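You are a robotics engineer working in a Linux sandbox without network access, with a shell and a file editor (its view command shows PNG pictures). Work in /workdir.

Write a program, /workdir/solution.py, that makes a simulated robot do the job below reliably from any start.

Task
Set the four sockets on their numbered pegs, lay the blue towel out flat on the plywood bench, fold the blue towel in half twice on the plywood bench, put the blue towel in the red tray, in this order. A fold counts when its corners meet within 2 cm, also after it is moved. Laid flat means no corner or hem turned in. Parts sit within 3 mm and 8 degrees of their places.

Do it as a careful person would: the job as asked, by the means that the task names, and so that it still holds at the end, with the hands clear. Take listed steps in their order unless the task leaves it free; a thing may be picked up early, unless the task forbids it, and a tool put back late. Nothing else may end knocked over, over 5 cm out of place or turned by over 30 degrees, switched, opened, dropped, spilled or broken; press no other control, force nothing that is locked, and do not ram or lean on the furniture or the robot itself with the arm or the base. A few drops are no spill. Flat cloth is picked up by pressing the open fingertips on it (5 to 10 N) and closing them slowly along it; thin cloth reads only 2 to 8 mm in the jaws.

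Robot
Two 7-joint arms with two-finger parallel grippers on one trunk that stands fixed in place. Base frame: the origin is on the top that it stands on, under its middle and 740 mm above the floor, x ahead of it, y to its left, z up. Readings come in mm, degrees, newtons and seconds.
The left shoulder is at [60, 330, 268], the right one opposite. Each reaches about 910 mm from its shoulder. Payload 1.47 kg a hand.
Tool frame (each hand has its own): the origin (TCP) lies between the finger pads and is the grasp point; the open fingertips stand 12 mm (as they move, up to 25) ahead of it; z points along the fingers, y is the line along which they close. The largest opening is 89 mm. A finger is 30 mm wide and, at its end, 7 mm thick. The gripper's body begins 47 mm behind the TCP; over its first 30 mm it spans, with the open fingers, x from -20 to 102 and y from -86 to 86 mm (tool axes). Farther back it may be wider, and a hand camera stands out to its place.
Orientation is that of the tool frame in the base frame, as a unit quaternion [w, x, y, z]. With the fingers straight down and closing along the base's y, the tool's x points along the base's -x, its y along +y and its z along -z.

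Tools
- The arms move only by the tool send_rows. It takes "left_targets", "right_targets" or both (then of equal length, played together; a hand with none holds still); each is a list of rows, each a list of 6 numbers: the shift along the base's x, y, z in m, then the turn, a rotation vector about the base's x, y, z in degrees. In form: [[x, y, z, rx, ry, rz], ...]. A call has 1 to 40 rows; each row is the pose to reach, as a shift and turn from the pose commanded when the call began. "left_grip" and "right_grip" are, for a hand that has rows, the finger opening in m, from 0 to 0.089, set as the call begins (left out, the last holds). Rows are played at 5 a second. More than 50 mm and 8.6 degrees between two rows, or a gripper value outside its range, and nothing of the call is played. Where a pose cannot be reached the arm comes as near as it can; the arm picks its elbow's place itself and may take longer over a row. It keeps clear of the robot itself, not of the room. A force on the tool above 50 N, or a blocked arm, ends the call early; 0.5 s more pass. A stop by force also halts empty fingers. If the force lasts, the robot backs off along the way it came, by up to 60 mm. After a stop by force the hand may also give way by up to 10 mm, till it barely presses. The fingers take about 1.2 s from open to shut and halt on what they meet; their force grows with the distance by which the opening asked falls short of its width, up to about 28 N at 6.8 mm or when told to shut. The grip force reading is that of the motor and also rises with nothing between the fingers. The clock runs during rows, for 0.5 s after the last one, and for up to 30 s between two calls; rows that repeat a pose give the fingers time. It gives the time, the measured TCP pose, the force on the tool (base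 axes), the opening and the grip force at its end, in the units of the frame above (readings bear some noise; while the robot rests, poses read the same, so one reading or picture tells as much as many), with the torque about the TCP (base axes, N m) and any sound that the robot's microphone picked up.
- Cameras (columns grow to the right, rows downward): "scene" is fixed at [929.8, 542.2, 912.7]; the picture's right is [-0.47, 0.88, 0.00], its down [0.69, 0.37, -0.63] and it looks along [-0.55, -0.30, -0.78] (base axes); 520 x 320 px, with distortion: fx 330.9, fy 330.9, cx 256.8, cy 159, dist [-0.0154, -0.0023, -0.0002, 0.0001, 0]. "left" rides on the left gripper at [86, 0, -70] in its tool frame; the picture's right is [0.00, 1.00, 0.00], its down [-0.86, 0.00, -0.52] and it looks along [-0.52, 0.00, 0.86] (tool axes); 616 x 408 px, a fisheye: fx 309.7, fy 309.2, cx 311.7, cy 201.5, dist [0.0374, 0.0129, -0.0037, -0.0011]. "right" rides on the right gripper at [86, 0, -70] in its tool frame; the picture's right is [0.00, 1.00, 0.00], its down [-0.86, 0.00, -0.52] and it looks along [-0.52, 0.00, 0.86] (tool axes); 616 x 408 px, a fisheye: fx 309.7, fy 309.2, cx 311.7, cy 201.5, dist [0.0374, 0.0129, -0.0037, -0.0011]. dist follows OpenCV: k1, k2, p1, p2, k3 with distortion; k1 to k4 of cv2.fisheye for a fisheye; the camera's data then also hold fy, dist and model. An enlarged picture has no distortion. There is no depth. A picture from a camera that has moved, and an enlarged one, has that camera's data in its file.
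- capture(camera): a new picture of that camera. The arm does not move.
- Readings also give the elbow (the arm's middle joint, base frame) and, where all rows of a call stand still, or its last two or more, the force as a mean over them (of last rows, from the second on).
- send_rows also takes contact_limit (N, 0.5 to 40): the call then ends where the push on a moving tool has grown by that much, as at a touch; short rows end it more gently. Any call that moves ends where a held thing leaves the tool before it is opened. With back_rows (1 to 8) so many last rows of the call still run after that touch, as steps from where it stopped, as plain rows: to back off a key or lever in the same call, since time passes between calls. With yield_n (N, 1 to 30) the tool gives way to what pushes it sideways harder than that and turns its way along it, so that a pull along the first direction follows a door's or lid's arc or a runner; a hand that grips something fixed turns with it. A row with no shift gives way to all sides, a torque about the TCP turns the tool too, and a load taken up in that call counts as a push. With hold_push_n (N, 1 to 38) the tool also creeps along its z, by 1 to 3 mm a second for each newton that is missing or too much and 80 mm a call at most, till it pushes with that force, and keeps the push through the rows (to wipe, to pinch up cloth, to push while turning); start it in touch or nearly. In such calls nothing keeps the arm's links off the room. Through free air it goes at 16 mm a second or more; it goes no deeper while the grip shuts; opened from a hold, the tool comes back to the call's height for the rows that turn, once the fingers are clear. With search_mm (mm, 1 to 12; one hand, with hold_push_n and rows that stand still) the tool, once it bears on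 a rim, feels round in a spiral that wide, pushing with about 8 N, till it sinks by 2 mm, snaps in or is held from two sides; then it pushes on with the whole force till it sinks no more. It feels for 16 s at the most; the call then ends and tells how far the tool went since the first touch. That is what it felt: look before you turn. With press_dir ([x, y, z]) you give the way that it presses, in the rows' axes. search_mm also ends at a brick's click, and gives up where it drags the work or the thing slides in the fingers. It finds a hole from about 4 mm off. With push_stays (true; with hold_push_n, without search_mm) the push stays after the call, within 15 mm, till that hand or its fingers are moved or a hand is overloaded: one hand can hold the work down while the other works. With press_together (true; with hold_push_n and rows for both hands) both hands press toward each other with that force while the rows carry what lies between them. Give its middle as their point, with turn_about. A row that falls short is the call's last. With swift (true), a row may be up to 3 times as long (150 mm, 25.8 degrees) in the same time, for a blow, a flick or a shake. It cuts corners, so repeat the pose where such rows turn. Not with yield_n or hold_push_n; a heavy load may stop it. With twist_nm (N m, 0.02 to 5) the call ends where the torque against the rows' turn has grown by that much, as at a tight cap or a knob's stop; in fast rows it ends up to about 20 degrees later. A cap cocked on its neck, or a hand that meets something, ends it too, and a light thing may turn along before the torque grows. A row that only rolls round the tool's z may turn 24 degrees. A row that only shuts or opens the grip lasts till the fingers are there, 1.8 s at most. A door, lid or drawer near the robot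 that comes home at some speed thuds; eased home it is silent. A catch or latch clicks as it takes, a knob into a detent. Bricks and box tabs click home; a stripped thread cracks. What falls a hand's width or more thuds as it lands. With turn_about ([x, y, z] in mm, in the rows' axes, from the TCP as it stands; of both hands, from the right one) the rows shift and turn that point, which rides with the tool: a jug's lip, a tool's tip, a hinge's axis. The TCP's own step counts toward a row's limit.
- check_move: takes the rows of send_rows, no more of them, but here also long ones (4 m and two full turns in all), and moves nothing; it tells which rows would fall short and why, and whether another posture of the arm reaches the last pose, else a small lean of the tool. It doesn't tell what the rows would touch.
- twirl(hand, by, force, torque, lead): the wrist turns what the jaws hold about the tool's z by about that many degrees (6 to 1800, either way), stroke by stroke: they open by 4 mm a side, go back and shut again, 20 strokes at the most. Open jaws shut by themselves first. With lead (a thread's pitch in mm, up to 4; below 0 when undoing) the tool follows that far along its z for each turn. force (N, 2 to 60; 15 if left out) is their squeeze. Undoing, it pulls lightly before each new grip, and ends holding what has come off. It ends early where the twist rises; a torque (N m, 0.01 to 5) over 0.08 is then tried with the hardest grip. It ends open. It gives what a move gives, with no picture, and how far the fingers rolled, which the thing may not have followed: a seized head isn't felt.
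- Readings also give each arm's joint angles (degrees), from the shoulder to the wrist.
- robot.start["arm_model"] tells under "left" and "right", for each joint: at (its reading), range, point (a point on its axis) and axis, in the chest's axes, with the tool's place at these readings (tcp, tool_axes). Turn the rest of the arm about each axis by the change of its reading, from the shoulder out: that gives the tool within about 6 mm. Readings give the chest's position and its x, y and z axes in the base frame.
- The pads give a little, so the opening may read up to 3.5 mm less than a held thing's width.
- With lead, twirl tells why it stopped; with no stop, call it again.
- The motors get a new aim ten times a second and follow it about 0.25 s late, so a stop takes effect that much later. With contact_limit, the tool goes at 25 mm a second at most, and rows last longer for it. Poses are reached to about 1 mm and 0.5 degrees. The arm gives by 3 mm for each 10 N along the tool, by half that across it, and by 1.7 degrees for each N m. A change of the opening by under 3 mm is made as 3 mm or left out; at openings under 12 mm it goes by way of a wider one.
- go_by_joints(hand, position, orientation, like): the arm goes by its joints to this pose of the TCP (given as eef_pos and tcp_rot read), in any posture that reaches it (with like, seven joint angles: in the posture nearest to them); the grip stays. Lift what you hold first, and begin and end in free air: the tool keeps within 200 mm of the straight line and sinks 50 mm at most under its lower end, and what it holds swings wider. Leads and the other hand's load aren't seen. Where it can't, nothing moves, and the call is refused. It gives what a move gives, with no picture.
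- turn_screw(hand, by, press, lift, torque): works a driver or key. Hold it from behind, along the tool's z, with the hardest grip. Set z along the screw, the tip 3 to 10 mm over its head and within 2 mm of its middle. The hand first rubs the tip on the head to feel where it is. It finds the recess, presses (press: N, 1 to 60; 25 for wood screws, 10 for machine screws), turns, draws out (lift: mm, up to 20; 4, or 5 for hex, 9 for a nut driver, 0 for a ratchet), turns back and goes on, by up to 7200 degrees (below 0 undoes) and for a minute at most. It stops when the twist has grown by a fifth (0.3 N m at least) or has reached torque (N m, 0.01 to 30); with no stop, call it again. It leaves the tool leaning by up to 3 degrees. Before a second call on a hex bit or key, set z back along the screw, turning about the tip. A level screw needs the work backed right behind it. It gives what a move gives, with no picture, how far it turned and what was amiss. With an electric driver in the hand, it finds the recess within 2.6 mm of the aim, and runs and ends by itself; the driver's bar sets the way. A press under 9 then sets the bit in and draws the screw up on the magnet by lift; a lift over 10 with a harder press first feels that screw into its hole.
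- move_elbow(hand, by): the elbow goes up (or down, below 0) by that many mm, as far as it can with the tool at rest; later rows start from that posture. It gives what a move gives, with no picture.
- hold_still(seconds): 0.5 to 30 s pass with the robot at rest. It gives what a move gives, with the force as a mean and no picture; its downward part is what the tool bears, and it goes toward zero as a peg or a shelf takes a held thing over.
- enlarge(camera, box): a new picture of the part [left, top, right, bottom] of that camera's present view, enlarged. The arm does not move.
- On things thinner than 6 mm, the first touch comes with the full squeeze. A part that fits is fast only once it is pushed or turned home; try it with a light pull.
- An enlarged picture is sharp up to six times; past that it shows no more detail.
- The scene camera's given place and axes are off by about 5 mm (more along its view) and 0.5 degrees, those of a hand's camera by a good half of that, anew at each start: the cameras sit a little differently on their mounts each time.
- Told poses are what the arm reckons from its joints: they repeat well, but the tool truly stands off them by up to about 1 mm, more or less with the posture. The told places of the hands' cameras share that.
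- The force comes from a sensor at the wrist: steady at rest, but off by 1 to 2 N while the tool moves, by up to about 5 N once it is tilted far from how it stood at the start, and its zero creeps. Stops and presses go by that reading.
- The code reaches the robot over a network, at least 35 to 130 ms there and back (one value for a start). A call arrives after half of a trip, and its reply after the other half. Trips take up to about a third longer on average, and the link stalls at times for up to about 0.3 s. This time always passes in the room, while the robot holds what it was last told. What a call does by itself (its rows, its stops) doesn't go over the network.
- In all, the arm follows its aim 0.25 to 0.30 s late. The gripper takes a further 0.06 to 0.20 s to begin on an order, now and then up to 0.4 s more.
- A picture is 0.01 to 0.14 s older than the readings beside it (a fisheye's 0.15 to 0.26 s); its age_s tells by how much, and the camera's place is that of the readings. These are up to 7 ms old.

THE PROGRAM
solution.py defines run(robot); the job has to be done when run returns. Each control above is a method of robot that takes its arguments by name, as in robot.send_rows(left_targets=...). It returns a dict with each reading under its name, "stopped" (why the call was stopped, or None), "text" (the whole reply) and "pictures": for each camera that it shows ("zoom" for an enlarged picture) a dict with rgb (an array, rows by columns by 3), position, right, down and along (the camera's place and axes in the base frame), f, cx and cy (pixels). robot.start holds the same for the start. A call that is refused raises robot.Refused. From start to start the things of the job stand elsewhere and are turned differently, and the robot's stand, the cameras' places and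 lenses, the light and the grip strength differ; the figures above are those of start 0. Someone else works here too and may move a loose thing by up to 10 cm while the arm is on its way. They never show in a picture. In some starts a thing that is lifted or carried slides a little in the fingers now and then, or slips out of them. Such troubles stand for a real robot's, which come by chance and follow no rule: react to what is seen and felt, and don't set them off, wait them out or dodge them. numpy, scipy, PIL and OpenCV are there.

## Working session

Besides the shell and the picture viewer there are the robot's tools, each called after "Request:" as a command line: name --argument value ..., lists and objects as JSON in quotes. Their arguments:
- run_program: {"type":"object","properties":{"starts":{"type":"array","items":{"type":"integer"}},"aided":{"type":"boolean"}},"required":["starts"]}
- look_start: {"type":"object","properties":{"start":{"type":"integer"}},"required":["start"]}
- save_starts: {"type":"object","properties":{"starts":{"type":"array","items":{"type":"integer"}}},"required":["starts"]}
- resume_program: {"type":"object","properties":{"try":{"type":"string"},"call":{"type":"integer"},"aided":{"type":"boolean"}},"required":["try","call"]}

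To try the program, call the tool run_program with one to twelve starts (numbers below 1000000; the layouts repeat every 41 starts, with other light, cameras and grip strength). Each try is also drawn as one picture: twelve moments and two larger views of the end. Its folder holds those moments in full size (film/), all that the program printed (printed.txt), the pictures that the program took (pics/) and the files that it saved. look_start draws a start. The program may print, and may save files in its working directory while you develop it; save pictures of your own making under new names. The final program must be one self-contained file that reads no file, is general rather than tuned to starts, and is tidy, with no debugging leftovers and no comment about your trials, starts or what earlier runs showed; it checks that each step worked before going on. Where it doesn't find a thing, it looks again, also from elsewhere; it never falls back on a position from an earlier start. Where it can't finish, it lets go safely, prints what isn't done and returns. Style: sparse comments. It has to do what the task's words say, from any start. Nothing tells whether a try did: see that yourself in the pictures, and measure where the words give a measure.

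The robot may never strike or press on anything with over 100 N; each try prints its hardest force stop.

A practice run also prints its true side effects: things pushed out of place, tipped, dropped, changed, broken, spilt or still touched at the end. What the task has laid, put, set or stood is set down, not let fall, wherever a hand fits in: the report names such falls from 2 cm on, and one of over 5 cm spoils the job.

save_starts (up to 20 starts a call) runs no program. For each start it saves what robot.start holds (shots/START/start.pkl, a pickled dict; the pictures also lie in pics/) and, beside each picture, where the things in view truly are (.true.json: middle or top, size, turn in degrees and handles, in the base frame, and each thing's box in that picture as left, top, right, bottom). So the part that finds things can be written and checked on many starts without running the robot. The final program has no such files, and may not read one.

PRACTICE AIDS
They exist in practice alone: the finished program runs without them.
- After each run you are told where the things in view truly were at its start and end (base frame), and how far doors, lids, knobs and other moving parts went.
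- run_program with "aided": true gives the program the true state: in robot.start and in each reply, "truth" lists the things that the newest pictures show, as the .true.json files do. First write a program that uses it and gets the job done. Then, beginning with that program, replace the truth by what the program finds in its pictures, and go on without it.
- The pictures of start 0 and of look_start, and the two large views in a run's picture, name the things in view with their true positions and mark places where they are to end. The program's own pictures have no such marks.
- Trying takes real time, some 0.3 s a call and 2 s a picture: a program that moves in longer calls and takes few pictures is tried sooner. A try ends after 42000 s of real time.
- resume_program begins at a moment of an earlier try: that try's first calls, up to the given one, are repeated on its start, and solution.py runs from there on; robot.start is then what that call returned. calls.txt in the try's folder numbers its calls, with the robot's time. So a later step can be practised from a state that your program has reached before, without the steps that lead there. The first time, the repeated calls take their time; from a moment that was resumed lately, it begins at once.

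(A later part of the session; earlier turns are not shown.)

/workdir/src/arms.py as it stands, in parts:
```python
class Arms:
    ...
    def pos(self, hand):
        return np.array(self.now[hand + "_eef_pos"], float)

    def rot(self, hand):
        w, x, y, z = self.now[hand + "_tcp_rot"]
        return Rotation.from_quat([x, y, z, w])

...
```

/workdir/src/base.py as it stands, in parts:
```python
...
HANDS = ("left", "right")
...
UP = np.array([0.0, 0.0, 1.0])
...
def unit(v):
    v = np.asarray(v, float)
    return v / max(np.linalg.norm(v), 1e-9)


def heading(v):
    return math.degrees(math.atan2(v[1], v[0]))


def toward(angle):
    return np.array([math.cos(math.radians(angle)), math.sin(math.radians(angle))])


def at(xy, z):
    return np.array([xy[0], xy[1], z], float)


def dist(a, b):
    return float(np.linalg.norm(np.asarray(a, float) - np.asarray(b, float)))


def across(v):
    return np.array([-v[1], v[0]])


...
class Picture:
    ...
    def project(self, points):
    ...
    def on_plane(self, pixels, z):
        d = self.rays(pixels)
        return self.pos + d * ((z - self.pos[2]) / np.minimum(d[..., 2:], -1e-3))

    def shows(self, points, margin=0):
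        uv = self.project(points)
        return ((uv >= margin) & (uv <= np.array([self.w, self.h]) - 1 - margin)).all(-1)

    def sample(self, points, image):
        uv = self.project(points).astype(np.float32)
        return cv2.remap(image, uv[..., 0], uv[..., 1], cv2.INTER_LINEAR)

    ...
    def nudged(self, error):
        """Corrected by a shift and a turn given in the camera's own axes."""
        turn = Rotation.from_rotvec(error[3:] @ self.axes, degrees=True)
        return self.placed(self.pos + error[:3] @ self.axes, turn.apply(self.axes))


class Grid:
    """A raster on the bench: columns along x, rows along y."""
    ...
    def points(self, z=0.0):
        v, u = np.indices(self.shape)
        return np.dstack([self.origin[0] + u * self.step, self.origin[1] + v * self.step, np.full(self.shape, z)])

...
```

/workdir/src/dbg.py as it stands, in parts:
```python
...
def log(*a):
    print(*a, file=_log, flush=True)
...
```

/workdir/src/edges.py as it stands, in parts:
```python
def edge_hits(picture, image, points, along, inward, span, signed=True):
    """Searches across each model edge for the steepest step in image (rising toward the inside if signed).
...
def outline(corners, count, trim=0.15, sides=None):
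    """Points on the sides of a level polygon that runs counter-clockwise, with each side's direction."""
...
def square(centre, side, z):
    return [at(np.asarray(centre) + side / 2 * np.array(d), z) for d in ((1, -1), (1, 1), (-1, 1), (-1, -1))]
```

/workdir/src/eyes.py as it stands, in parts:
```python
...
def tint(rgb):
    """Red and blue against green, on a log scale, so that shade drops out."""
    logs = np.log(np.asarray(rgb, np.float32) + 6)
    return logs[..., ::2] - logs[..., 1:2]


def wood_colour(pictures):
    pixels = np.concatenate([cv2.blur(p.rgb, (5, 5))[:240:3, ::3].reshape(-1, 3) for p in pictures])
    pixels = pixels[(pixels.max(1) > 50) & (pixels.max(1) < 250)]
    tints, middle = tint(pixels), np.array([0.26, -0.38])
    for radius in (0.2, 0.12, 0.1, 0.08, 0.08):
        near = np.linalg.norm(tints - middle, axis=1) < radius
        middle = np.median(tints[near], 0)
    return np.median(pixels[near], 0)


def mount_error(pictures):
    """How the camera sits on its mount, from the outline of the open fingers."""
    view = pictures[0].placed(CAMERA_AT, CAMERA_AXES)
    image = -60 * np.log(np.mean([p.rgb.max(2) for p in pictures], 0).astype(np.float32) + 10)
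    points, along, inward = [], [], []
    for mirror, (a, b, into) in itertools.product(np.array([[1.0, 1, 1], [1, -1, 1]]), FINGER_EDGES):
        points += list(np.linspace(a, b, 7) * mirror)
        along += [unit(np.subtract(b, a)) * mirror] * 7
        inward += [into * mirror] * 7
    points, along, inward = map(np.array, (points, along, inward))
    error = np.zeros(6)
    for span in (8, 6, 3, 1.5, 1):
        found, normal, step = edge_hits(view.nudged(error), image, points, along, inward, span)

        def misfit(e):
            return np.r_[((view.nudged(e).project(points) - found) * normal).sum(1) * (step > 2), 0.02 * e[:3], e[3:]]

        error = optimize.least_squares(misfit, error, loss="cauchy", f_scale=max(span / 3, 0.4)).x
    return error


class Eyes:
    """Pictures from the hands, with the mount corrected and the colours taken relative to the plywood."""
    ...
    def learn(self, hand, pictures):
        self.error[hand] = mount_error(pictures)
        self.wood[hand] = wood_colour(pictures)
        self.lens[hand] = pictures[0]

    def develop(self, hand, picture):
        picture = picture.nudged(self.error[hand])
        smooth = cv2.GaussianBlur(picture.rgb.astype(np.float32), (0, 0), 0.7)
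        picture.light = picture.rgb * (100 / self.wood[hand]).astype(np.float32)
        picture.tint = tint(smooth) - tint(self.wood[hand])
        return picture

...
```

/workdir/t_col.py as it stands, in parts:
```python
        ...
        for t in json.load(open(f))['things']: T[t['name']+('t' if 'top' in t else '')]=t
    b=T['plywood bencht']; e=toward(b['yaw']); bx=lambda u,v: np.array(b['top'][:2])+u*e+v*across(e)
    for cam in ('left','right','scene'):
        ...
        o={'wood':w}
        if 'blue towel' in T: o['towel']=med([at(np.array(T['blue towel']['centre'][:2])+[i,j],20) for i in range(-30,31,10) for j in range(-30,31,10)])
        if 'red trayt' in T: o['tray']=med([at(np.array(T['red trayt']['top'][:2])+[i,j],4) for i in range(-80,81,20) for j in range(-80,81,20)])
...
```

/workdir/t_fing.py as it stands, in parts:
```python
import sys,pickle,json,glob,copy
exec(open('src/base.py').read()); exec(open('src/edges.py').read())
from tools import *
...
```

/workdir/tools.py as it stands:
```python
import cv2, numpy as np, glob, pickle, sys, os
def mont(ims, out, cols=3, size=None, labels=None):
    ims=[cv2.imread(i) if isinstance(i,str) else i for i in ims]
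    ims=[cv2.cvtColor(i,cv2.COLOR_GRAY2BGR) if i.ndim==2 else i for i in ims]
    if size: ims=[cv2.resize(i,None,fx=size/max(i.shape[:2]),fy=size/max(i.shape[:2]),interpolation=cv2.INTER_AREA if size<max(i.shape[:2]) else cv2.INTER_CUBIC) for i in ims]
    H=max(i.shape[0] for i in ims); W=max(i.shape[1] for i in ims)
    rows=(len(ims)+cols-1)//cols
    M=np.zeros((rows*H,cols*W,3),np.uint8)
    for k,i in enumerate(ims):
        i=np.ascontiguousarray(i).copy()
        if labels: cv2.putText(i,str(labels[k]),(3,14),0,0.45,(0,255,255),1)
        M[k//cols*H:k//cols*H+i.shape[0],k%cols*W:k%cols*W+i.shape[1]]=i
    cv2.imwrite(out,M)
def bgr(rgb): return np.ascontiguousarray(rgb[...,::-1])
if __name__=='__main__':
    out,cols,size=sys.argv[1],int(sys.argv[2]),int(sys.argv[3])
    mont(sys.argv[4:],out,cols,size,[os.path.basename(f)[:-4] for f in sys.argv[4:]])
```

View /workdir/tmp/a.png

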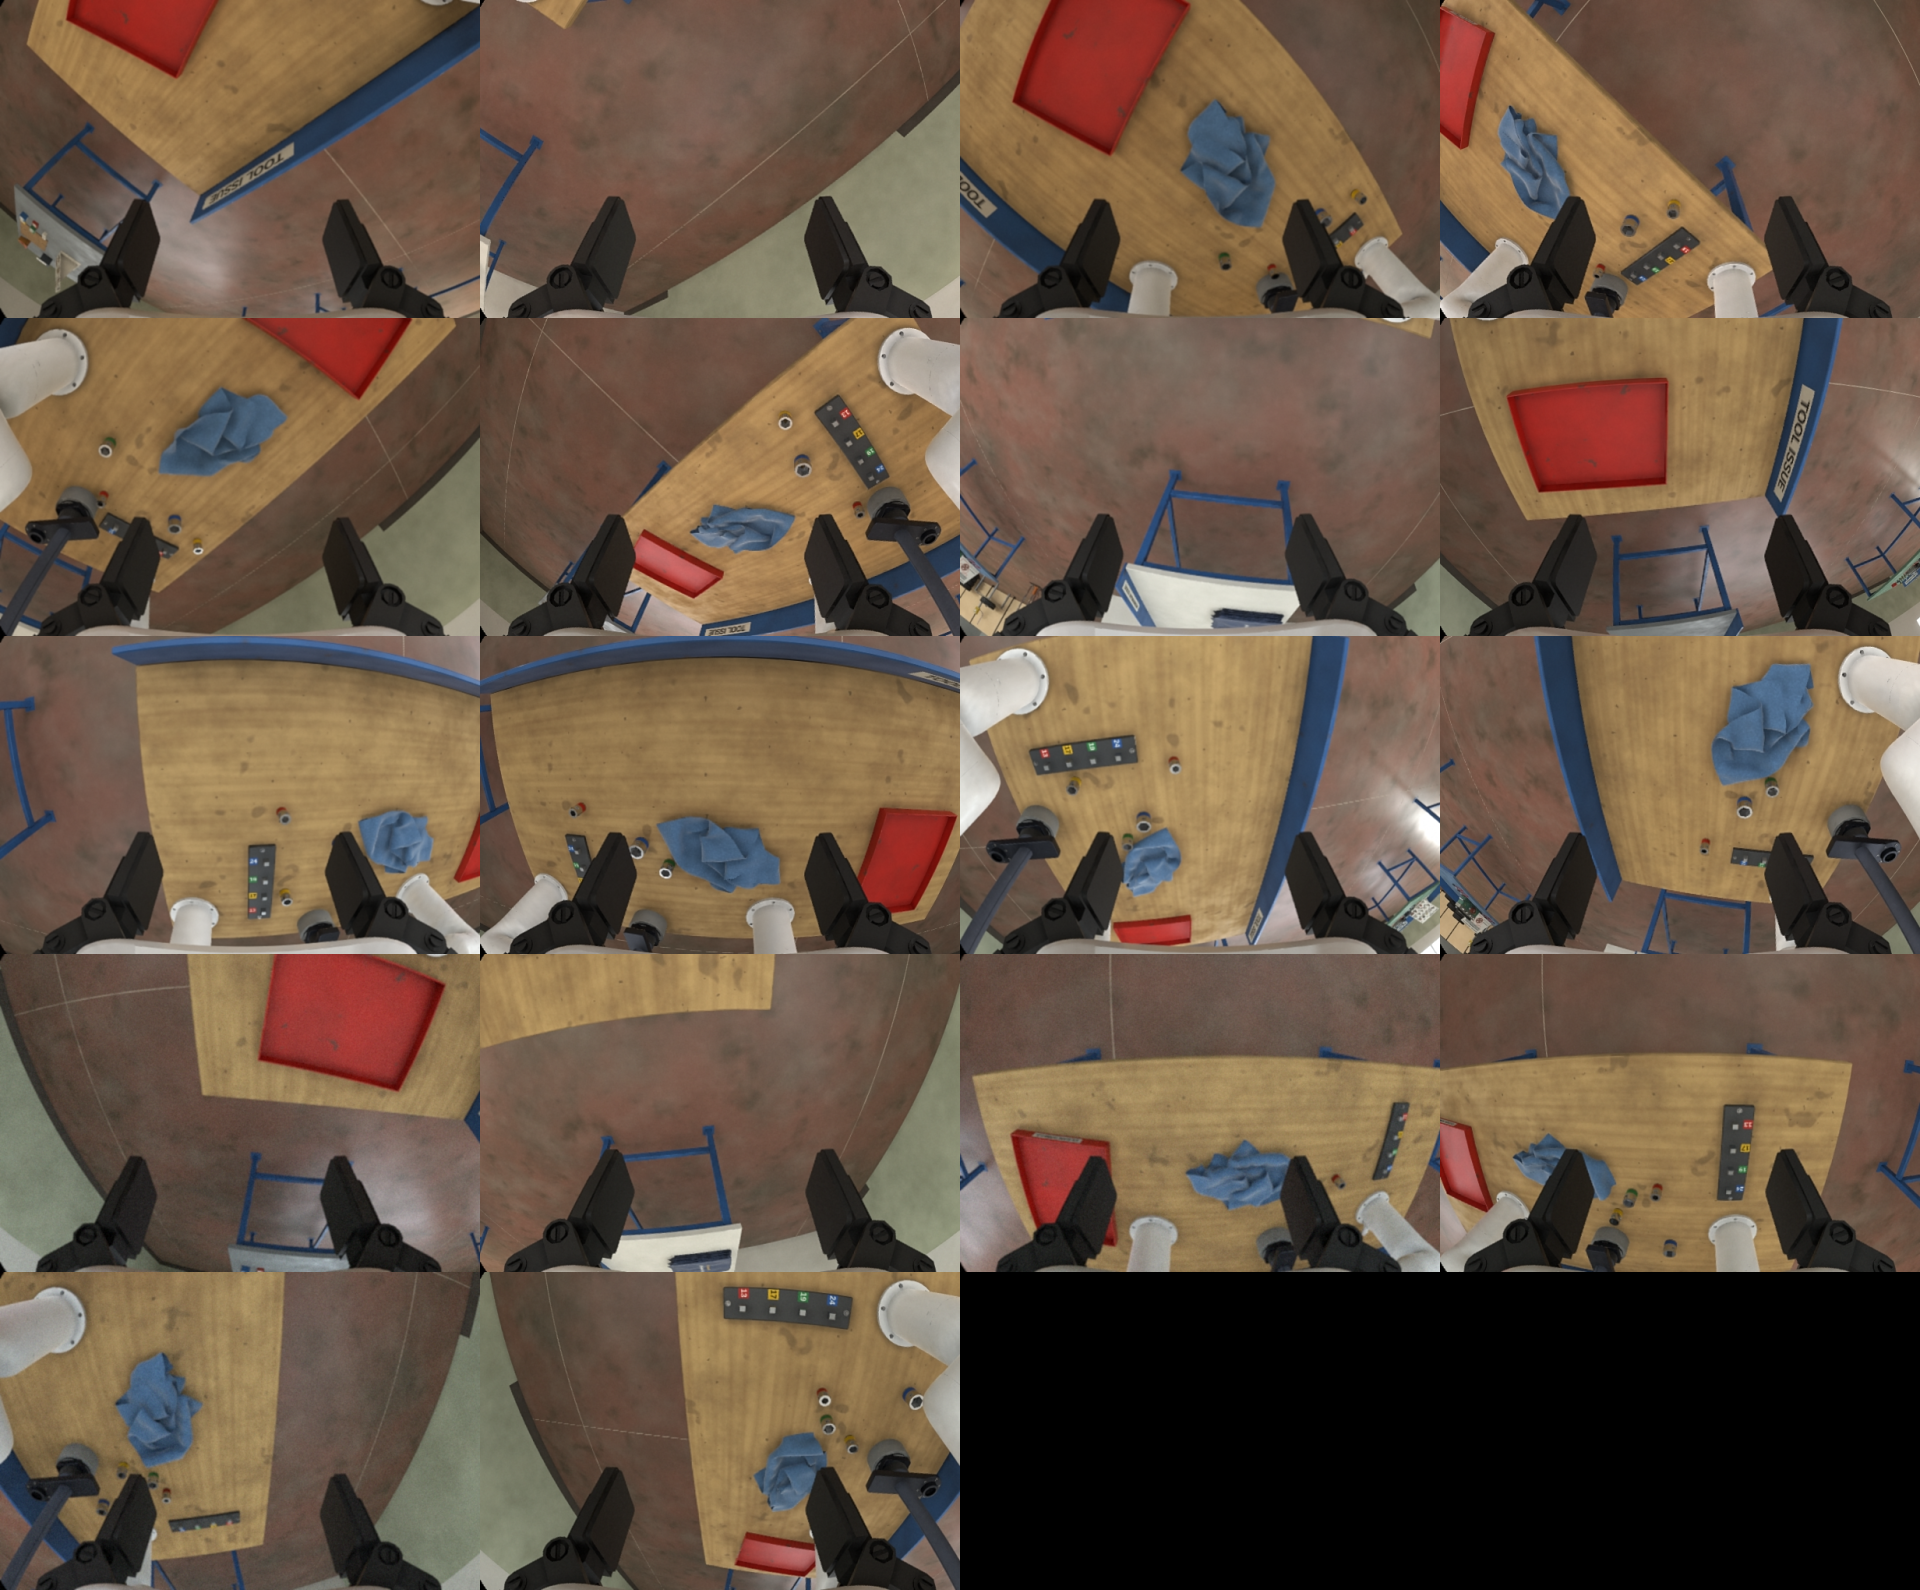

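```bash
cd /workdir; python3 - <<'E'
s=open('src/eyes.py').read()
a=s.index("def wood_colour"); b=s.index("def mount_error")
s=s[:a]+'''def wood_colour(pictures):
    """The commonest yellowish colour of the top that the robot stands on."""
    spots = Grid((150, 0), (130, 260), 6).points()
    pixels = np.concatenate([p.sample(spots, cv2.blur(p.rgb, (3, 3)))[p.shows(spots)] for p in pictures])
    pixels = pixels[(pixels.max(1) > 50) & (tint(pixels)[:, 1] < -0.2)]
    tints = tint(pixels)
    middle = np.median(tints, 0)
    for radius in (0.15, 0.1, 0.08):
        near = np.linalg.norm(tints - middle, axis=1) < radius
        middle = np.median(tints[near], 0)
    return np.median(pixels[near], 0)


'''+s[b:]
open('src/eyes.py','w').write(s)
E
cat > lib.py <<'E'
import sys,pickle,json,glob,os,time
for _f in os.environ.get('MODS','base arms edges eyes things').split():
    if os.path.exists(f'/workdir/src/{_f}.py'): exec(compile(open(f'/workdir/src/{_f}.py').read(),f'/workdir/src/{_f}.py','exec'))
from tools import *
np.set_printoptions(suppress=True,precision=2,linewidth=220)
def load(f):
    d=pickle.load(open(f,'rb')); return Picture(d)
def survey(folder,n=6):
    Ps=[load(f) for f in sorted(glob.glob(folder+'/*.pkl'))[:n]]
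    E=Eyes(None)
    for h in HANDS: E.learn(h,[P for P in Ps if P.data['hand']==h])
    T={}
    for P in Ps:
        for t in P.data['truth'] or []: T[t['name']+('t' if 'top' in t else '')]=t
    return E,[E.develop(P.data['hand'],P) for P in Ps],T
def dev(f):
    P=load(f); E=Eyes(None); h=P.data['hand']; E.error[h]=P.data['error']; E.wood[h]=P.data['wood']; return E.develop(h,P)
NAMES=[n+' millimetre socket' for n in ('thirteen','seventeen','nineteen','twenty-four')]
def true_pegs(T):
    b=T['plywood bencht']; e=toward(b['yaw']); return np.array([np.array(b['top'][:2])-402*e+(-140+(k-1.5)*52)*across(e) for k in range(4)])
E
python3 - <<'E'
from lib import *
out=[[] for k in range(4)]; lab=[[] for k in range(4)]; cl=[]; wd=[]
for d in sorted(glob.glob('runs/015_*')):
    E,Ps,T=survey(d); print(d,E.wood,[E.error[h].round(1) for h in HANDS])
    for P in Ps:
        for k,n in enumerate(NAMES):
            c=np.array(T[n]['centre'][:2]); p=at(c+unit(P.pos[:2]-c)*T[n]['size'][0]/2,7)
            if P.shows(p,5):
                u,v=P.project(p).round().astype(int); w=P.tint[v-1:v+2,u-1:u+2].reshape(-1,2)
                if P.light[v,u].max()>30: out[k].append(w[np.argmax(np.linalg.norm(w,axis=1))])
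            p=at(true_pegs(T)[k]-27*toward(T['plywood bencht']['yaw']),12)
            if P.shows(p,8):
                u,v=P.project(p).round().astype(int); w=P.tint[v-3:v+4,u-3:u+4].reshape(-1,2)
                if P.light[v,u].max()>30: lab[k].append(w[np.argmax(np.linalg.norm(w-[-.26,.37],axis=1))])
        p=Grid(T['blue towel']['centre'],30,5).points(20)
        if P.shows(p).all(): cl+=list(P.sample(p,P.tint).reshape(-1,2))
im=np.full((700,700,3),255,np.uint8); px=lambda t:(int(350+t[0]*220),int(300-t[1]*220))
for t in cl[::5]: cv2.circle(im,px(t),1,(200,200,0),-1)
for k,c in enumerate([(0,0,255),(0,180,220),(0,160,0),(255,0,0)]):
    for t in out[k]: cv2.circle(im,px(t),3,c,-1)
    for t in lab[k]: cv2.circle(im,px(t),4,c,1)
for a in np.arange(-1.5,1.6,.5):
    cv2.line(im,px((a,-2)),px((a,2)),(160,160,160)); cv2.line(im,px((-2,a)),px((2,a)),(160,160,160)); cv2.putText(im,str(a),px((a,0)),0,.4,(0,0,0)); cv2.putText(im,str(a),px((0,a)),0,.4,(0,0,0))
cv2.imwrite('tmp/a.png',im)
E
```

```text
runs/015_start1 {'left': array([125.,  99.,  64.]), 'right': array([117.,  94.,  63.])} [array([ 1.5,  2.5, -2.5,  0.5,  0.1,  0. ]), array([-1.2,  2.1,  2.6,  0.2,  0.2,  0.1])]
runs/015_start12 {'left': array([139., 108.,  69.]), 'right': array([130., 105.,  67.])} [array([-0.6, -3.3,  3.8, -0.6,  0.1, -0.1]), array([ 1.2, -4.7,  1. ,  0.1,  0. ,  0.1])]
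runs/015_start13 {'left': array([117.,  90.,  57.]), 'right': array([133.,  90.,  53.])} [array([-0.1,  1.4,  7.3, -0.2,  0.1,  0.1]), array([ 0.3, -3.1,  2.4,  0.1, -0.2, -0.2])]
runs/015_start17 {'left': array([117.,  90.,  56.]), 'right': array([124.,  92.,  57.])} [array([-0.8,  1.3,  0.7, -0.3,  0.4,  0.1]), array([ 3.2, -3.2, -2.6,  0. ,  0. , -0.2])]
runs/015_start18 {'left': array([177., 140.,  91.]), 'right': array([181., 143.,  91.])} [array([-0.2,  1.3, -1.4,  0. ,  0.2, -0. ]), array([ 1. ,  2.9, -0.1,  1.4,  0.2,  0.2])]
runs/015_start2 {'left': array([160., 132.,  88.]), 'right': array([147., 119.,  79.])} [array([-1.3,  0.9, -4.2,  0.2,  0.3, -0. ]), array([ 1.5,  0.8,  0.9, -0.1, -0. , -0. ])]
runs/015_start21 {'left': array([144., 119.,  80.]), 'right': array([143., 116.,  75.])} [array([ 2.2, -1.2, -2.7,  0.5,  0.3,  0.1]), array([ 1.8,  1.8,  3.6, -0.2,  0. ,  0.1])]
runs/015_start30 {'left': array([141., 116.,  75.]), 'right': array([159., 122.,  78.])} [array([-2.6,  1.5, -6.1,  0.5,  0.3, -0.4]), array([-0.2,  0.6,  8.2,  0.1, -0.1, -0.2])]
runs/015_start38 {'left': array([207., 164., 109.]), 'right': array([185., 145.,  96.])} [array([ 1.7, -1.7,  9.6, -0.2,  0.5, -0.5]), array([-1.3,  2. , -0.6,  0. , -0. , -0. ])]
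runs/015_start39 {'left': array([140., 115.,  77.]), 'right': array([140., 110.,  72.])} [array([ 0.3, -1.7,  1.8, -0.4,  0. ,  0.3]), array([ 1.1,  0.4, -2.6, -0. , -0. ,  0.1])]
runs/015_start6 {'left': array([152., 121.,  77.]), 'right': array([144., 117.,  75.])} [array([-0.2,  2.9, -4.7,  0.1,  0.7, -0. ]), array([ 0.6,  0.1, -1.1,  0.2, -0.1, -0.1])]
runs/015_start7 {'left': array([138., 106.,  66.]), 'right': array([162., 125.,  80.])} [array([ 0. , -0.7, -3.3,  0.1,  0.4, -0.1]), array([ 2. ,  1.1,  1.5, -0.1, -0. ,  0.1])]
```

View /workdir/tmp/a.png

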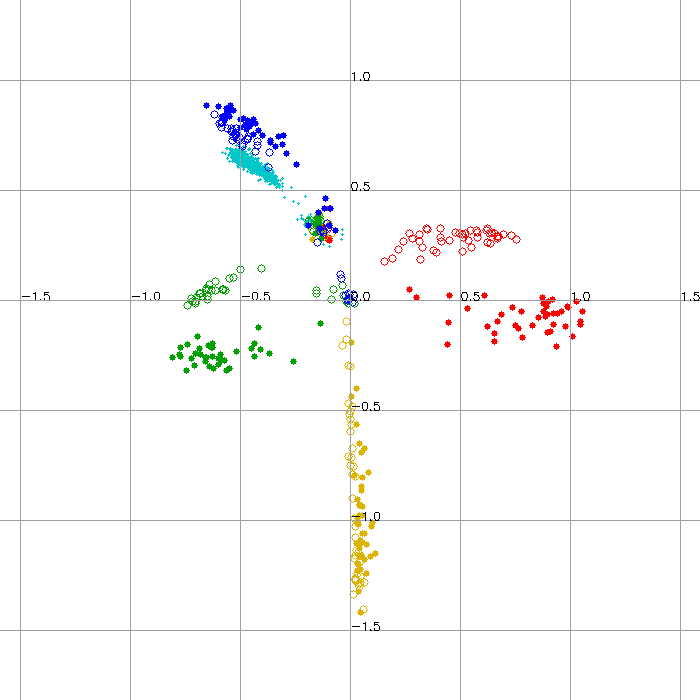

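```bash
cd /workdir; sed -i 's/0.02 \* e\[:3\], e\[3:\]\]/0.02 * e[:3], 4 * e[3:]]/' src/eyes.py
cat > src/things.py <<'E'
SIZES = (13, 17, 19, 24)
RADII = (11.5, 12.5, 14.0, 17.5)
LENGTH = 38.0
BAND = (3.0, 11.0)
NUMBER_AT = 22.0
RAIL_TOP, PEG_TOP, PEG_SIDE, PEG_PITCH = 12.0, 25.5, 9.7, 52.0
TAG_SIDE, TAG_OFFSET = 18.0, 27.0
# Sums of red, green and blue that are nil on plywood and high on the red, yellow, green and blue marks.
DYES = np.array([[1, -1, 0], [0.5, 0.5, -1], [-1, 1, 0], [-1, 0, 1]], np.float32)


def dyed(picture, k):
    a, b = picture.tint[..., 0], picture.tint[..., 1]
    hue = ((a > 0.38) & (b > -0.4), (b < -0.42) & (abs(a) < 0.3),
           (a < -0.33) & (b < 0.16), (b + 0.5 * a > 0.45) & (a < -0.25))[k]
    return hue & (picture.light.max(2) > 22)


def woody(picture):
    return (np.linalg.norm(picture.tint, axis=2) < 0.16) & (picture.light[..., 1] > 25)


def clothy(picture):
    a, b = picture.tint[..., 0], picture.tint[..., 1]
    return (b - a > 0.72) & (a < -0.2) & (b + 0.5 * a < 0.5) & (picture.light[..., 2] > 40)


def marks(picture, k, z):
    """Small patches of the k-th colour: where each lies at height z, its area, and its pixels."""
    count, labels = cv2.connectedComponents(cv2.dilate(dyed(picture, k).astype(np.uint8), np.ones((3, 3))))
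    labels *= dyed(picture, k)
    found = []
    for label, box in enumerate(ndimage.find_objects(labels), 1):
        pixels = np.argwhere(labels[box] == label)[:, ::-1] + [box[1].start, box[0].start]
        place = picture.on_plane(pixels.mean(0), z)
        scale = dist(place, picture.pos) / picture.f[0]
        if len(pixels) >= 4 and scale * picture.f[0] < 900 and 8 < scale * (np.ptp(pixels, axis=0).max() + 1) < 55:
            found.append((place[:2], len(pixels) * scale ** 2, pixels))
    return found


def align(picture, edges, start, slack, spans):
    """Moves a model until its edges lie on the picture's.

    edges(state) gives groups of (image, signed, points, along, inward); slack is how far each number may stray.
    Gives the state and, for each group, the share of its points that found their edge."""
    state = np.array(start, float)
    for span in spans:
        groups = edges(state, state)
        hits = [edge_hits(picture, *group[:1], *group[2:], span, group[1]) for group in groups]
        found, normal, step = (np.concatenate(part) for part in zip(*hits))
        scale = dist(groups[0][2][0], picture.pos) / picture.f[0]
        weight = np.clip(step * 0.5 - 0.4, 0, 1) * scale
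        anchor = state.copy()

        def misfit(s):
            points = np.concatenate([group[2] for group in edges(s, anchor)])
            return np.r_[((picture.project(points) - found) * normal).sum(1) * weight, 0.2 * (s - start) / slack]

        def loss(z):
            rho = np.array([np.log1p(z), 1 / (1 + z), -1 / (1 + z) ** 2])
            rho[:, -len(state):] = [z[-len(state):], np.ones(len(state)), np.zeros(len(state))]
            return rho

        fit = optimize.least_squares(misfit, state, loss=loss, f_scale=max(span / 5, 0.15), max_nfev=12)
        state = fit.x
    good = (np.abs(fit.fun[:len(step)]) < 0.4 * weight / scale) & (step > 1.5)
    return state, [float(part.mean()) for part in np.split(good, np.cumsum([len(g[2]) for g in groups])[:-1])]


class Rail:
    def __init__(self, middle, yaw, lift=0.0):
        self.middle, self.yaw, self.lift = np.array(middle, float), yaw, lift

    def peg(self, k):
        return self.middle + (k - 1.5) * PEG_PITCH * toward(self.yaw)

    def tag(self, k):
        return self.peg(k) + TAG_OFFSET * across(toward(self.yaw))

    def gap(self, xy):
        """Distance from the rail's plate."""
        along = toward(self.yaw)
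        offset = np.asarray(xy)[..., :2] - self.middle - 9 * across(along)
        return np.hypot(np.maximum(abs(offset @ along) - 120, 0), np.maximum(abs(offset @ across(along)) - 31, 0))

    @staticmethod
    def spot(pictures):
        """The row of four coloured tags."""
        seen = [np.array([m[0] for p in pictures for m in marks(p, k, RAIL_TOP)]).reshape(-1, 2) for k in range(4)]
        best, votes = None, 4
        for a, b in itertools.product(seen[0], seen[2]):
            if abs(dist(a, b) - 2 * PEG_PITCH) < 8:
                along = unit(b - a)
                rail = Rail((a + b) / 2 + PEG_PITCH / 2 * along - TAG_OFFSET * across(along), heading(along))
                near = [(np.linalg.norm(seen[k] - rail.tag(k), axis=1) < 9).sum() for k in range(4)]
                dark = [p.sample(at(rail.middle, RAIL_TOP)[None, None], p.tint)[0, 0, 1] > 0.2 for p in pictures]
                if near[1] and any(dark) and sum(near) >= votes:
                    best, votes = rail, sum(near)
        return best

    def refined(self, picture, bare, spans, slack):
        """Fitted to the tags and the bare pegs, with the number of them that matched."""
        images = [picture.light @ DYES[k] for k in range(4)] + [picture.rgb.min(2).astype(np.float32)]
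        parts = [(k, self.tag, TAG_SIDE, RAIL_TOP, k) for k in range(4)]
        parts += [(k, self.peg, PEG_SIDE, PEG_TOP, 4) for k in bare]
        turn = Rotation.from_euler("z", self.yaw, degrees=True)
        shapes = []
        for k, place, side, z, image in parts:
            if picture.shows(at(place(k), z), 10):
                points, along, inward = (turn.apply(v) for v in outline(square((0, 0), side, z), 5))
                shapes.append((images[image], points + at(place(k) - self.middle, 0), along, inward))
        if not shapes:
            return self, 0

        def edges(state, _):
            spin = Rotation.from_euler("z", state[2], degrees=True).as_matrix().T
            return [(image, True, points @ spin + at(state[:2], state[3]), along, inward)
                    for image, points, along, inward in shapes]

        state, shares = align(picture, edges, np.r_[self.middle, 0, self.lift], np.array(slack), spans)
        return Rail(state[:2], self.yaw + state[2], state[3]), sum(share > 0.6 for share in shares)


class Socket:
    """Its foot is the middle of the drive end, its z the axis, and its x points at one of its numbers."""

    def __init__(self, k, foot, rot=None):
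        self.k, self.radius = k, RADII[k]
        self.foot = np.array(foot, float)
        self.rot = Rotation.identity() if rot is None else rot
        self.axis = self.rot.apply(UP)
        self.middle = self.foot + LENGTH / 2 * self.axis
        self.tilt = math.degrees(math.acos(np.clip(self.axis[2], -1, 1)))

    def yaw(self):
        return heading(self.rot.apply([1, 0, 0]))

    def carried(self, turn, old, new):
        return Socket(self.k, new + turn.apply(self.foot - old), turn * self.rot)

    def facing(self, picture):
        """The side that the camera sees, the way round from there, and how far round it sees."""
        view = picture.pos - self.middle
        front = view - (view @ self.axis) * self.axis
        return unit(front), np.cross(self.axis, unit(front)), math.acos(min(self.radius / np.linalg.norm(front), 0.9))

    def wall(self, picture, shares, heights):
        front, side, extent = self.facing(picture)
        angles = np.asarray(shares, float)[:, None, None] * extent
        rings = self.radius * (np.cos(angles) * front + np.sin(angles) * side)
        return self.foot + rings + np.asarray(heights, float)[:, None] * self.axis

    def band_match(self, picture, pixels):
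        """Slid so that its band covers these pixels, with the overlap."""
        socket = self
        for _ in range(3):
            wall = socket.wall(picture, np.linspace(-1, 1, 15), BAND)
            rim = picture.project(np.r_[wall[:, 0], wall[::-1, 1]]).astype(np.float32)
            moments = cv2.moments(rim)
            if moments["m00"] < 1:
                return socket, 0.0
            middle = np.array([moments["m10"], moments["m01"]]) / moments["m00"]
            seen, drawn = picture.on_plane([pixels.mean(0), middle], wall[4:11, :, 2].mean())
            socket = Socket(self.k, socket.foot + seen - drawn, self.rot)
        canvas = cv2.fillPoly(np.zeros((picture.h, picture.w), np.uint8), [rim.round().astype(np.int32)], 1)
        both = canvas[pixels[:, 1], pixels[:, 0]].sum()
        return socket, float(both / (canvas.sum() + len(pixels) - both))

    def refined(self, picture, spans, shift, turn):
        """Fitted to its band, its flanks and its rim; shift and turn say how far it may move and turn."""
        dye = picture.light @ DYES[self.k]
        grey = 60 * np.log(picture.rgb.astype(np.float32).mean(2) + 20)
        front, side, extent = self.facing(picture)

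        def ring(angles, z, sense):
            out = np.cos(angles)[:, None] * front + np.sin(angles)[:, None] * side
            return self.radius * out + z * self.axis, np.cross(self.axis, out), sense * np.tile(self.axis, (len(out), 1))

        def flanks(heights):
            out = np.repeat([math.cos(extent) * front + s * math.sin(extent) * side for s in (1, -1)], len(heights), 0)
            return self.radius * out + np.tile(heights, 2)[:, None] * self.axis, np.tile(self.axis, (len(out), 1)), -out

        arc = np.linspace(-0.8, 0.8, 15) * extent
        beyond = (picture.pos - self.foot) @ self.axis > LENGTH + 10
        rim = np.linspace(0, 2 * math.pi, 37)[1:] if beyond else arc
        groups = [(dye, True, *ring(arc, BAND[0], 1)), (dye, True, *ring(arc, BAND[1], -1)),
                  (dye, True, *flanks(np.linspace(BAND[0] + 1.5, BAND[1] - 1.5, 5))),
                  (grey, False, *flanks(np.linspace(14, 35, 5))), (grey, False, *ring(rim, LENGTH, -1))]

        def posed(state):
            pivot = self.foot + 7 * self.axis
            return self.carried(Rotation.from_rotvec(state[3:], degrees=True), pivot, pivot + state[:3])

        def edges(state, _):
            socket = posed(state)
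            spin = (socket.rot * self.rot.inv()).as_matrix().T
            return [(*g[:2], socket.foot + g[2] @ spin, *g[3:]) for g in groups]

        state, shares = align(picture, edges, np.zeros(6), np.r_[shift, turn], spans)
        return posed(state), shares
E
python3 - <<'E'
from lib import *
for d in sorted(glob.glob('runs/015_*')):
    E,Ps,T=survey(d); t0=time.time()
    r=Rail.spot(Ps); tp=true_pegs(T)
    print(d[5:], 'rail',r.peg(0)-tp[0],r.peg(3)-tp[3],end=' ')
    for k,n in enumerate(NAMES):
        c=np.array(T[n]['centre'][:2]); tr=0; fa=[]
        for P in Ps:
            for xy,area,px in marks(P,k,7):
                xy=xy-0.8*RADII[k]*unit(P.pos[:2]-xy)
                if dist(xy,c)<10: tr+=1
                elif r.gap(xy)>12: fa.append(xy.astype(int).tolist())
        print('|',tr,len(fa),fa[:2] if k<3 else '',end=' ')
    print(round(time.time()-t0,1))
E
```

```text
015_start1 rail [ 2.01 -0.76] [ 1.65 -1.11] | 3 0 [] | 4 0 [] | 4 0 [] | 3 3  1.0
015_start12 rail [-0.94 -1.59] [0.73 0.05] | 2 0 [] | 4 0 [] | 3 0 [] | 3 5  1.0
015_start13 rail [ 0.8  -0.98] [ 0.81 -0.17] | 3 0 [] | 3 0 [] | 3 0 [] | 4 9  1.0
015_start17 rail [ 1.71 -1.97] [ 1.71 -1.95] | 3 0 [] | 4 0 [] | 3 0 [] | 4 6  1.0
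015_start18 rail [  5.22 -11.46] [22.05  3.12] | 3 1 [[404, -44]] | 2 2 [[222, 4], [216, -5]] | 2 0 [] | 2 6  1.0
015_start2 rail [-1.03  2.5 ] [-1.07 -0.79] | 4 0 [] | 2 0 [] | 3 0 [] | 3 32  1.0
015_start21 rail [ 2.02 -2.08] [ 2.02 -1.65] | 4 0 [] | 3 0 [] | 3 0 [] | 3 6  1.0
015_start30 rail [ 0.06 -0.42] [ 0.06 -0.36] | 3 1 [[284, 393]] | 4 0 [] | 4 0 [] | 2 19  1.0
015_start38 rail [-0.83  6.14] [-1.06 -2.2 ] | 3 0 [] | 4 0 [] | 3 0 [] | 3 5  1.0
015_start39 rail [ 2.2  -5.52] [9.3  1.14] | 4 0 [] | 3 0 [] | 3 0 [] | 3 5  1.0
015_start6 rail [ 0.17 -6.7 ] [ 0.21 -3.31] | 3 0 [] | 3 0 [] | 3 0 [] | 2 9  1.1
015_start7 rail [ 0.49 -0.99] [ 0.87 -0.62] | 4 0 [] | 4 0 [] | 2 0 [] | 4 10  1.0
```

```bash
cd /workdir; python3 - <<'E'
from lib import *
ims=[]
for d in sorted(glob.glob('runs/015_*')):
    E,Ps,T=survey(d); s=d.split('start')[1]; st=pickle.load(open(f'shots/{s}/start.pkl','rb'))
    for h in HANDS:
        one=[mount_error([P])[:3] for P in Ps if P.data['hand']==h]+[mount_error([Picture(st['pictures'][h])])[:3]]
        r=[]
        for P in Ps:
            if P.data['hand']!=h: continue
            for k in range(4):
                t=true_pegs(T)[k]-27*toward(T['plywood bencht']['yaw'])
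                r+=[dist(m[0],t) for m in marks(P,k,12) if dist(m[0],t)<25]
        print(s,h[0],E.error[h].round(1),'spread',np.abs(np.array(one)-E.error[h][:3]).max(1).round(1),'tags',np.round(r).astype(int))
E
```

```text
1 l [ 1.7  1.6 -2.2  0.   0.   0. ] spread [0.1 0.1 0.1 0.1] tags [ 2 12]
1 r [-0.9  1.8  2.6  0.   0.   0.2] spread [0.  0.  0.  0.1] tags [5 4 3 6 2 3 2 5]
12 l [-0.3 -2.4  3.5 -0.   0.  -0. ] spread [0. 0. 0. 0.] tags [5 8]
12 r [ 1.1 -4.8  1.   0.   0.   0.1] spread [0. 0. 0. 0.] tags [1 1 0 3 2 1 1 1]
13 l [ 0.1  1.8  7.2 -0.   0.   0.1] spread [0. 0. 0. 0.] tags [7 3 4 6]
13 r [-0.  -3.2  2.4  0.  -0.  -0.2] spread [0.  0.  0.1 0.1] tags [0 1 1 9 6 1 1 1 8 5]
17 l [-0.7  1.8  0.5 -0.   0.4  0.1] spread [0.  0.  0.2 0.8] tags [10  4  5]
17 r [ 3.2 -3.3 -2.6  0.  -0.  -0.2] spread [0.1 0.  0.1 0. ] tags [ 2  3  2 10  5  2  2  3  2]
18 l [ 0.1  1.3 -1.3  0.   0.  -0. ] spread [0.  0.1 0.  0.1] tags [13]
18 r [ 1.3  2.7 -0.1  1.4  0.   0.3] spread [2.3 2.3 0.2 2.4] tags [12 14 15 23  8  7  9  8]
2 l [-0.7  0.6 -4.1  0.   0.1  0. ] spread [0.4 0.  0.  0.1] tags [2 4 8 7 3 3 3 2]
2 r [ 1.5  1.   0.8 -0.  -0.  -0. ] spread [0. 0. 0. 0.] tags [3 1 7 0]
21 l [ 2.8 -2.  -2.3  0.   0.1  0.2] spread [0.  0.1 0.1 0. ] tags [3 4]
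21 r [ 1.9  2.1  3.5 -0.   0.   0.1] spread [0.1 0.  0.  0.1] tags [ 2  2  2 10  5  2  1  2  1]
30 l [-2.   0.6 -5.8  0.   0.  -0.4] spread [0.  0.1 0.  0. ] tags [ 8  9 10]
30 r [-0.4  0.5  8.2  0.  -0.  -0.2] spread [0.  0.  0.1 0.1] tags [2 2 1 3 0 0 0 1]
38 l [ 2.2 -1.4  9.6 -0.   0.3 -0.4] spread [0.4 0.4 0.1 3.5] tags [ 7  8 10  5  6  5  7  6]
38 r [-1.4  2.  -0.6  0.  -0.  -0. ] spread [0.1 0.  0.1 0.2] tags [ 2  9  6  1 10]
39 l [ 0.3 -1.2  1.6 -0.   0.   0.3] spread [0.  0.1 0.  0. ] tags [4]
39 r [ 1.   0.5 -2.7 -0.   0.   0.1] spread [0. 0. 0. 0.] tags [ 5  7  7 10  3  3  4  4]
6 l [-0.2  2.7 -4.6  0.   0.7  0. ] spread [0.1 0.2 0.3 0.7] tags [12 11]
6 r [ 0.4 -0.2 -1.   0.  -0.  -0.1] spread [0.  0.1 0.  0.1] tags [7 6 4 1 3 1]
7 l [ 0.9 -0.9 -3.3  0.   0.1 -0. ] spread [0.1 0.1 0.1 0.1] tags [3]
7 r [ 1.9  1.3  1.4 -0.   0.   0.1] spread [0.  0.  0.  0.1] tags [1 1 1 2 1 1 1 3]
```

```bash
cd /workdir; python3 - <<'E'
s=open('src/eyes.py').read()
s=s.replace("error = np.zeros(6)","error = np.zeros(4)").replace("np.r_[((view.nudged(e).project(points) - found) * normal).sum(1) * (step > 2), 0.02 * e[:3], 4 * e[3:]]","((view.nudged(e).project(points) - found) * normal).sum(1) * (step > 2)")
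open('src/eyes.py','w').write(s)
s=open('src/base.py').read()
s=s.replace('''        """Corrected by a shift and a turn given in the camera's own axes."""
        turn = Rotation.from_rotvec(error[3:] @ self.axes, degrees=True)''','''        """Corrected by a shift along the camera's own axes and a roll."""
        turn = Rotation.from_rotvec(error[3] * self.axes[2], degrees=True)''')
open('src/base.py','w').write(s)
s=open('src/things.py').read()
a=s.index("    @staticmethod\n    def spot"); b=s.index("    def refined(self, picture, bare")
s=s[:a]+'''    @staticmethod
    def spot(pictures):
        """The row of four coloured tags on a dark plate, from the nearest picture that shows it."""
        found = []
        for picture in pictures:
            seen = [[m[0] for m in marks(picture, k, RAIL_TOP)] for k in range(4)]
            for a, b in itertools.product(seen[0], seen[2]):
                along = unit(b - a)
                rail = Rail((a + b) / 2 + PEG_PITCH / 2 * along - TAG_OFFSET * across(along), heading(along))
                plate = np.array([[at(rail.peg(k + 0.5), RAIL_TOP) for k in range(3)]])
                if (abs(dist(a, b) - 2 * PEG_PITCH) < 10 and any(dist(c, rail.tag(1)) < 9 for c in seen[1])
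                        and np.median(picture.sample(plate, picture.tint)[..., 1]) > 0.2):
                    found.append((dist(picture.pos, at(rail.middle, 0)), rail))
        return min(found, key=lambda item: item[0])[1] if found else None

'''+s[b:]
open('src/things.py','w').write(s)
E
python3 - <<'E'
from lib import *
for d in sorted(glob.glob('runs/015_*')):
    E,Ps,T=survey(d); r=Rail.spot(Ps); tp=true_pegs(T)
    print(d[5:], 'rail',r.peg(0)-tp[0],r.peg(3)-tp[3],[E.error[h].round(1) for h in HANDS])
print(os.listdir('runs/014_start95/pics')[:6])
def png(f):
    d=json.load(open(f[:-4]+'.json')); d['rgb']=cv2.imread(f)[...,::-1]; return d
print({k:v for k,v in png('runs/014_start95/pics/000_right.png').items() if k!='rgb'})
E
```

```text
015_start1 rail [ 2.22 -0.54] [ 1.93 -0.83] [array([ 1.8,  1.5, -2.2,  0. ]), array([-0.8,  1.8,  2.7,  0.2])]
015_start12 rail [-1.16 -1.23] [-0.59 -0.67] [array([-0.3, -2.3,  3.4, -0. ]), array([ 1.2, -4.8,  1. ,  0.1])]
015_start13 rail [ 0.67 -0.94] [ 0.67 -0.26] [array([0.2, 1.8, 7.2, 0.1]), array([-0.2, -3.2,  2.4, -0.2])]
015_start17 rail [ 1.73 -1.95] [ 1.73 -1.97] [array([0.3, 1.8, 0.5, 0.2]), array([ 3.2, -3.3, -2.6, -0.2])]
015_start18 rail [1.62 1.2 ] [1.83 1.41] [array([ 0.2,  1.3, -1.3, -0. ]), array([1.4, 0.3, 0.8, 0.3])]
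015_start2 rail [-1.57  2.64] [-1.57  3.5 ] [array([-0.6,  0.6, -4.1,  0. ]), array([ 1.4,  1.1,  0.8, -0. ])]
015_start21 rail [ 0.58 -2.22] [ 0.58 -1.55] [array([ 3. , -2.1, -2.3,  0.2]), array([1.9, 2.1, 3.5, 0.1])]
015_start30 rail [-0.02 -0.37] [-0.02 -0.39] [array([-1.9,  0.6, -5.8, -0.4]), array([-0.5,  0.5,  8.2, -0.2])]
015_start38 rail [-1.61  7.07] [-1.61  7.55] [array([ 2.8, -1.4,  9.6, -0.4]), array([-1.5,  2. , -0.6, -0.1])]
015_start39 rail [ 0.67 -3.82] [ 0.96 -3.53] [array([ 0.3, -1.1,  1.6,  0.3]), array([ 1.1,  0.5, -2.7,  0.1])]Traceback (most recent call last):
  File "<stdin>", line 4, in <module>
AttributeError: 'NoneType' object has no attribute 'peg'
```

```bash
cd /workdir; python3 - <<'E'
s=open('src/things.py').read()
a=s.index("    @staticmethod\n    def spot"); b=s.index("    def refined(self, picture, bare")
s=s[:a]+'''    @staticmethod
    def spot(pictures):
        """The row of coloured tags on a dark plate; nearer pictures count for more."""
        seen = [(k, m[0], dist(p.pos, at(m[0], 0))) for p in pictures for k in range(4) for m in marks(p, k, RAIL_TOP)]
        best, votes = None, 0
        for (i, a, _), (j, b, _) in itertools.product(seen, seen):
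            if j - i < 2 or abs(dist(a, b) - (j - i) * PEG_PITCH) > 10:
                continue
            along = unit(b - a)
            rail = Rail((a + b) / 2 + (3 - i - j) * PEG_PITCH / 2 * along - TAG_OFFSET * across(along), heading(along))
            near = [(k, far ** -4 / (9 + dist(xy, rail.tag(k)) ** 2)) for k, xy, far in seen if dist(xy, rail.tag(k)) < 10]
            plate = np.array([[at(rail.peg(k + 0.5), RAIL_TOP) for k in range(3)]])
            dark = any(np.median(p.sample(plate, p.tint)[..., 1]) > 0.2 for p in pictures)
            if dark and len({k for k, _ in near}) > 2 and sum(w for _, w in near) > votes:
                best, votes = rail, sum(w for _, w in near)
        return best

'''+s[b:]
open('src/things.py','w').write(s)
E
python3 - <<'E'
from lib import *
for d in sorted(glob.glob('runs/015_*')):
    E,Ps,T=survey(d); r=Rail.spot(Ps); tp=true_pegs(T)
    print(d[5:], 'rail',r.peg(0)-tp[0],r.peg(3)-tp[3])
print(sorted(os.listdir('runs/014_start95/pics'))[:6])
print(open(sorted(glob.glob('runs/014_start95/pics/*right.json'))[0]).read())
E
```

```text
015_start1 rail [ 2.88 -1.23] [4.57 0.44]
015_start12 rail [-0.96 -1.43] [0.65 0.16]
015_start13 rail [ 0.67 -0.94] [ 0.67 -0.26]
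015_start17 rail [ 2.22 -1.84] [ 2.22 -0.99]
015_start18 rail [1.67 1.16] [3.55 3.01]
015_start2 rail [-1.66  2.74] [-1.66  1.75]
015_start21 rail [ 1.32 -0.68] [ 1.32 -1.24]
015_start30 rail [-0.57 -0.57] [-0.57  0.77]
015_start38 rail [-1.79  7.07] [-1.8   6.15]
015_start39 rail [ 1.3  -3.84] [ 2.63 -2.53]
015_start6 rail [ 0.73 -6.87] [ 0.83 -1.12]
015_start7 rail [ 1.04 -0.85] [2.59 0.68]
['000_left.json', '000_left.png', '000_right.json', '000_right.png', '000_scene.json', '000_scene.png']
{"position": [339.3, -182.3, 316.0], "right": [0.0005, 1.0, 0.0013], "down": [0.856, -0.001, 0.517], "along": [0.517, 0.0009, -0.856], "f": 309.7, "cx": 311.7, "cy": 201.5, "fy": 309.2, "dist": [0.0374, 0.0129, -0.0037, -0.0011], "model": "fisheye", "age_s": 0.22}
```

```bash
cd /workdir; cat > t_sock.py <<'E'
from lib import *
import lib
def png(f):
    d=json.load(open(f[:-4]+'.json')); d['rgb']=cv2.imread(f)[...,::-1]; return Picture(d)
full=[png(f) for f in sorted(glob.glob('runs/014_start95/pics/*right.png'))]
E=Eyes(None); E.error['right']=mount_error(full[:2]); E.wood['right']=wood_colour(full[1:]); print(E.error,E.wood)
ims=[];strips=[]
def draw(P,s):
    im=bgr(P.rgb).copy()
    for z in (0,)+lib.BAND+(38,):
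        for uv in P.project(s.wall(P,np.linspace(-1,1,15),[z])[:,0]): cv2.circle(im,tuple(uv.round().astype(int).tolist()),2,(255,255,0),-1)
    return im
for f in sorted(glob.glob('runs/014_start95/*.pkl')):
    n=os.path.basename(f)[4:-4]; k=int(n[-1])
    if n[:-1] not in('hover','held','set') or n in('held2','set2'): continue
    P=E.develop('right',load(f)); t=[t for t in P.data['truth'] if t['name']==NAMES[k]][0]
    c=np.array(t['centre'])-[0,0,19]
    m=min(marks(P,k,c[2]+7),key=lambda m:dist(m[0],c[:2]+unit(P.pos[:2]-c[:2])*RADII[k]))
    s,iou=Socket(k,c).band_match(P,m[2]); t0=time.time()
    s2,sh=s.refined(P,(3,1.5,0.8,0.5),(9,9,9),(9,9,0.01))
    print(n,round(iou,2),s.foot-c,s2.foot-c,round(s2.tilt,1),np.round(sh,1),round(time.time()-t0,2))
    ims.append(draw(P,s2))
    W=s2.wall(P,np.linspace(-.9,.9,300),np.arange(-2,40,0.1)).transpose(1,0,2)
    st=P.sample(W,P.rgb); d=P.sample(W,P.light@DYES[k])[:,100:200].mean(1); g=ndimage.gaussian_filter1d(d,2,order=1); print('   band',g.argmax()*.1-2,g.argmin()*.1-2)
    strips.append(bgr(st[::-1]))
mont(ims+strips,'tmp/a.png',10,190)
mont(ims[:5]+strips[:5],'tmp/a.png',5,380)
E
python3 t_sock.py
```

```text
{'right': array([ 1.91,  0.55, -1.2 , -0.01])} {'right': array([140., 107.,  68.])}
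hover0 0.65 [-1.27 -0.85  0.  ] [-0.77 -0.57 -1.29] 0.3 [1.  0.  1.  0.7 0.9] 0.03
   band 3.2 15.8
held0 0.62 [-2.31 -0.44  0.  ] [-1.58 -0.4  -0.78] 0.9 [1.  0.  0.6 0.6 0.8] 0.03
   band 3.1000000000000005 15.600000000000001
set0 0.53 [-1.77 -0.91  0.  ] [-0.3  -0.21 -0.95] 0.3 [1.  0.  1.  0.7 1. ] 0.03
   band 3.2 15.900000000000002
hover1 0.62 [-1.15 -1.31  0.  ] [-0.44 -0.56 -0.91] 0.3 [1.  0.  1.  0.8 1. ] 0.03
   band 3.2 38.1
held1 0.63 [-2.89 -2.46  0.  ] [-0.74 -1.3  -1.89] 6.5 [1.  0.  0.4 0.8 0.5] 0.04
   band 3.0 14.5
set1 0.38 [-3.92 -1.41  0.  ] [-0.72  0.25 -0.54] 0.7 [1.  0.  1.  0.7 1. ] 0.04
   band 3.2 38.1
hover2 0.66 [-1.53  0.03  0.  ] [-1.34 -0.07 -1.97] 0.1 [1.  0.  1.  0.8 1. ] 0.03
   band 38.0 15.900000000000002
hover3 0.65 [-1.61 -1.89  0.  ] [-1.01 -1.51 -1.42] 0.2 [1.  0.  1.  0.8 0.8] 0.04
   band 38.0 15.7
held3 0.63 [-4.28 -3.14  0.  ] [-0.53 -1.04 -0.97] 3.6 [1.  0.  1.  0.8 0.7] 0.04
   band 2.8000000000000007 14.7
set3 0.2 [ -5.03 -11.29  -0.  ] [  0.1  -13.79   0.98] 7.0 [0.1 0.2 0.3 0.1 0.2] 0.05
   band 7.300000000000001 23.3
```

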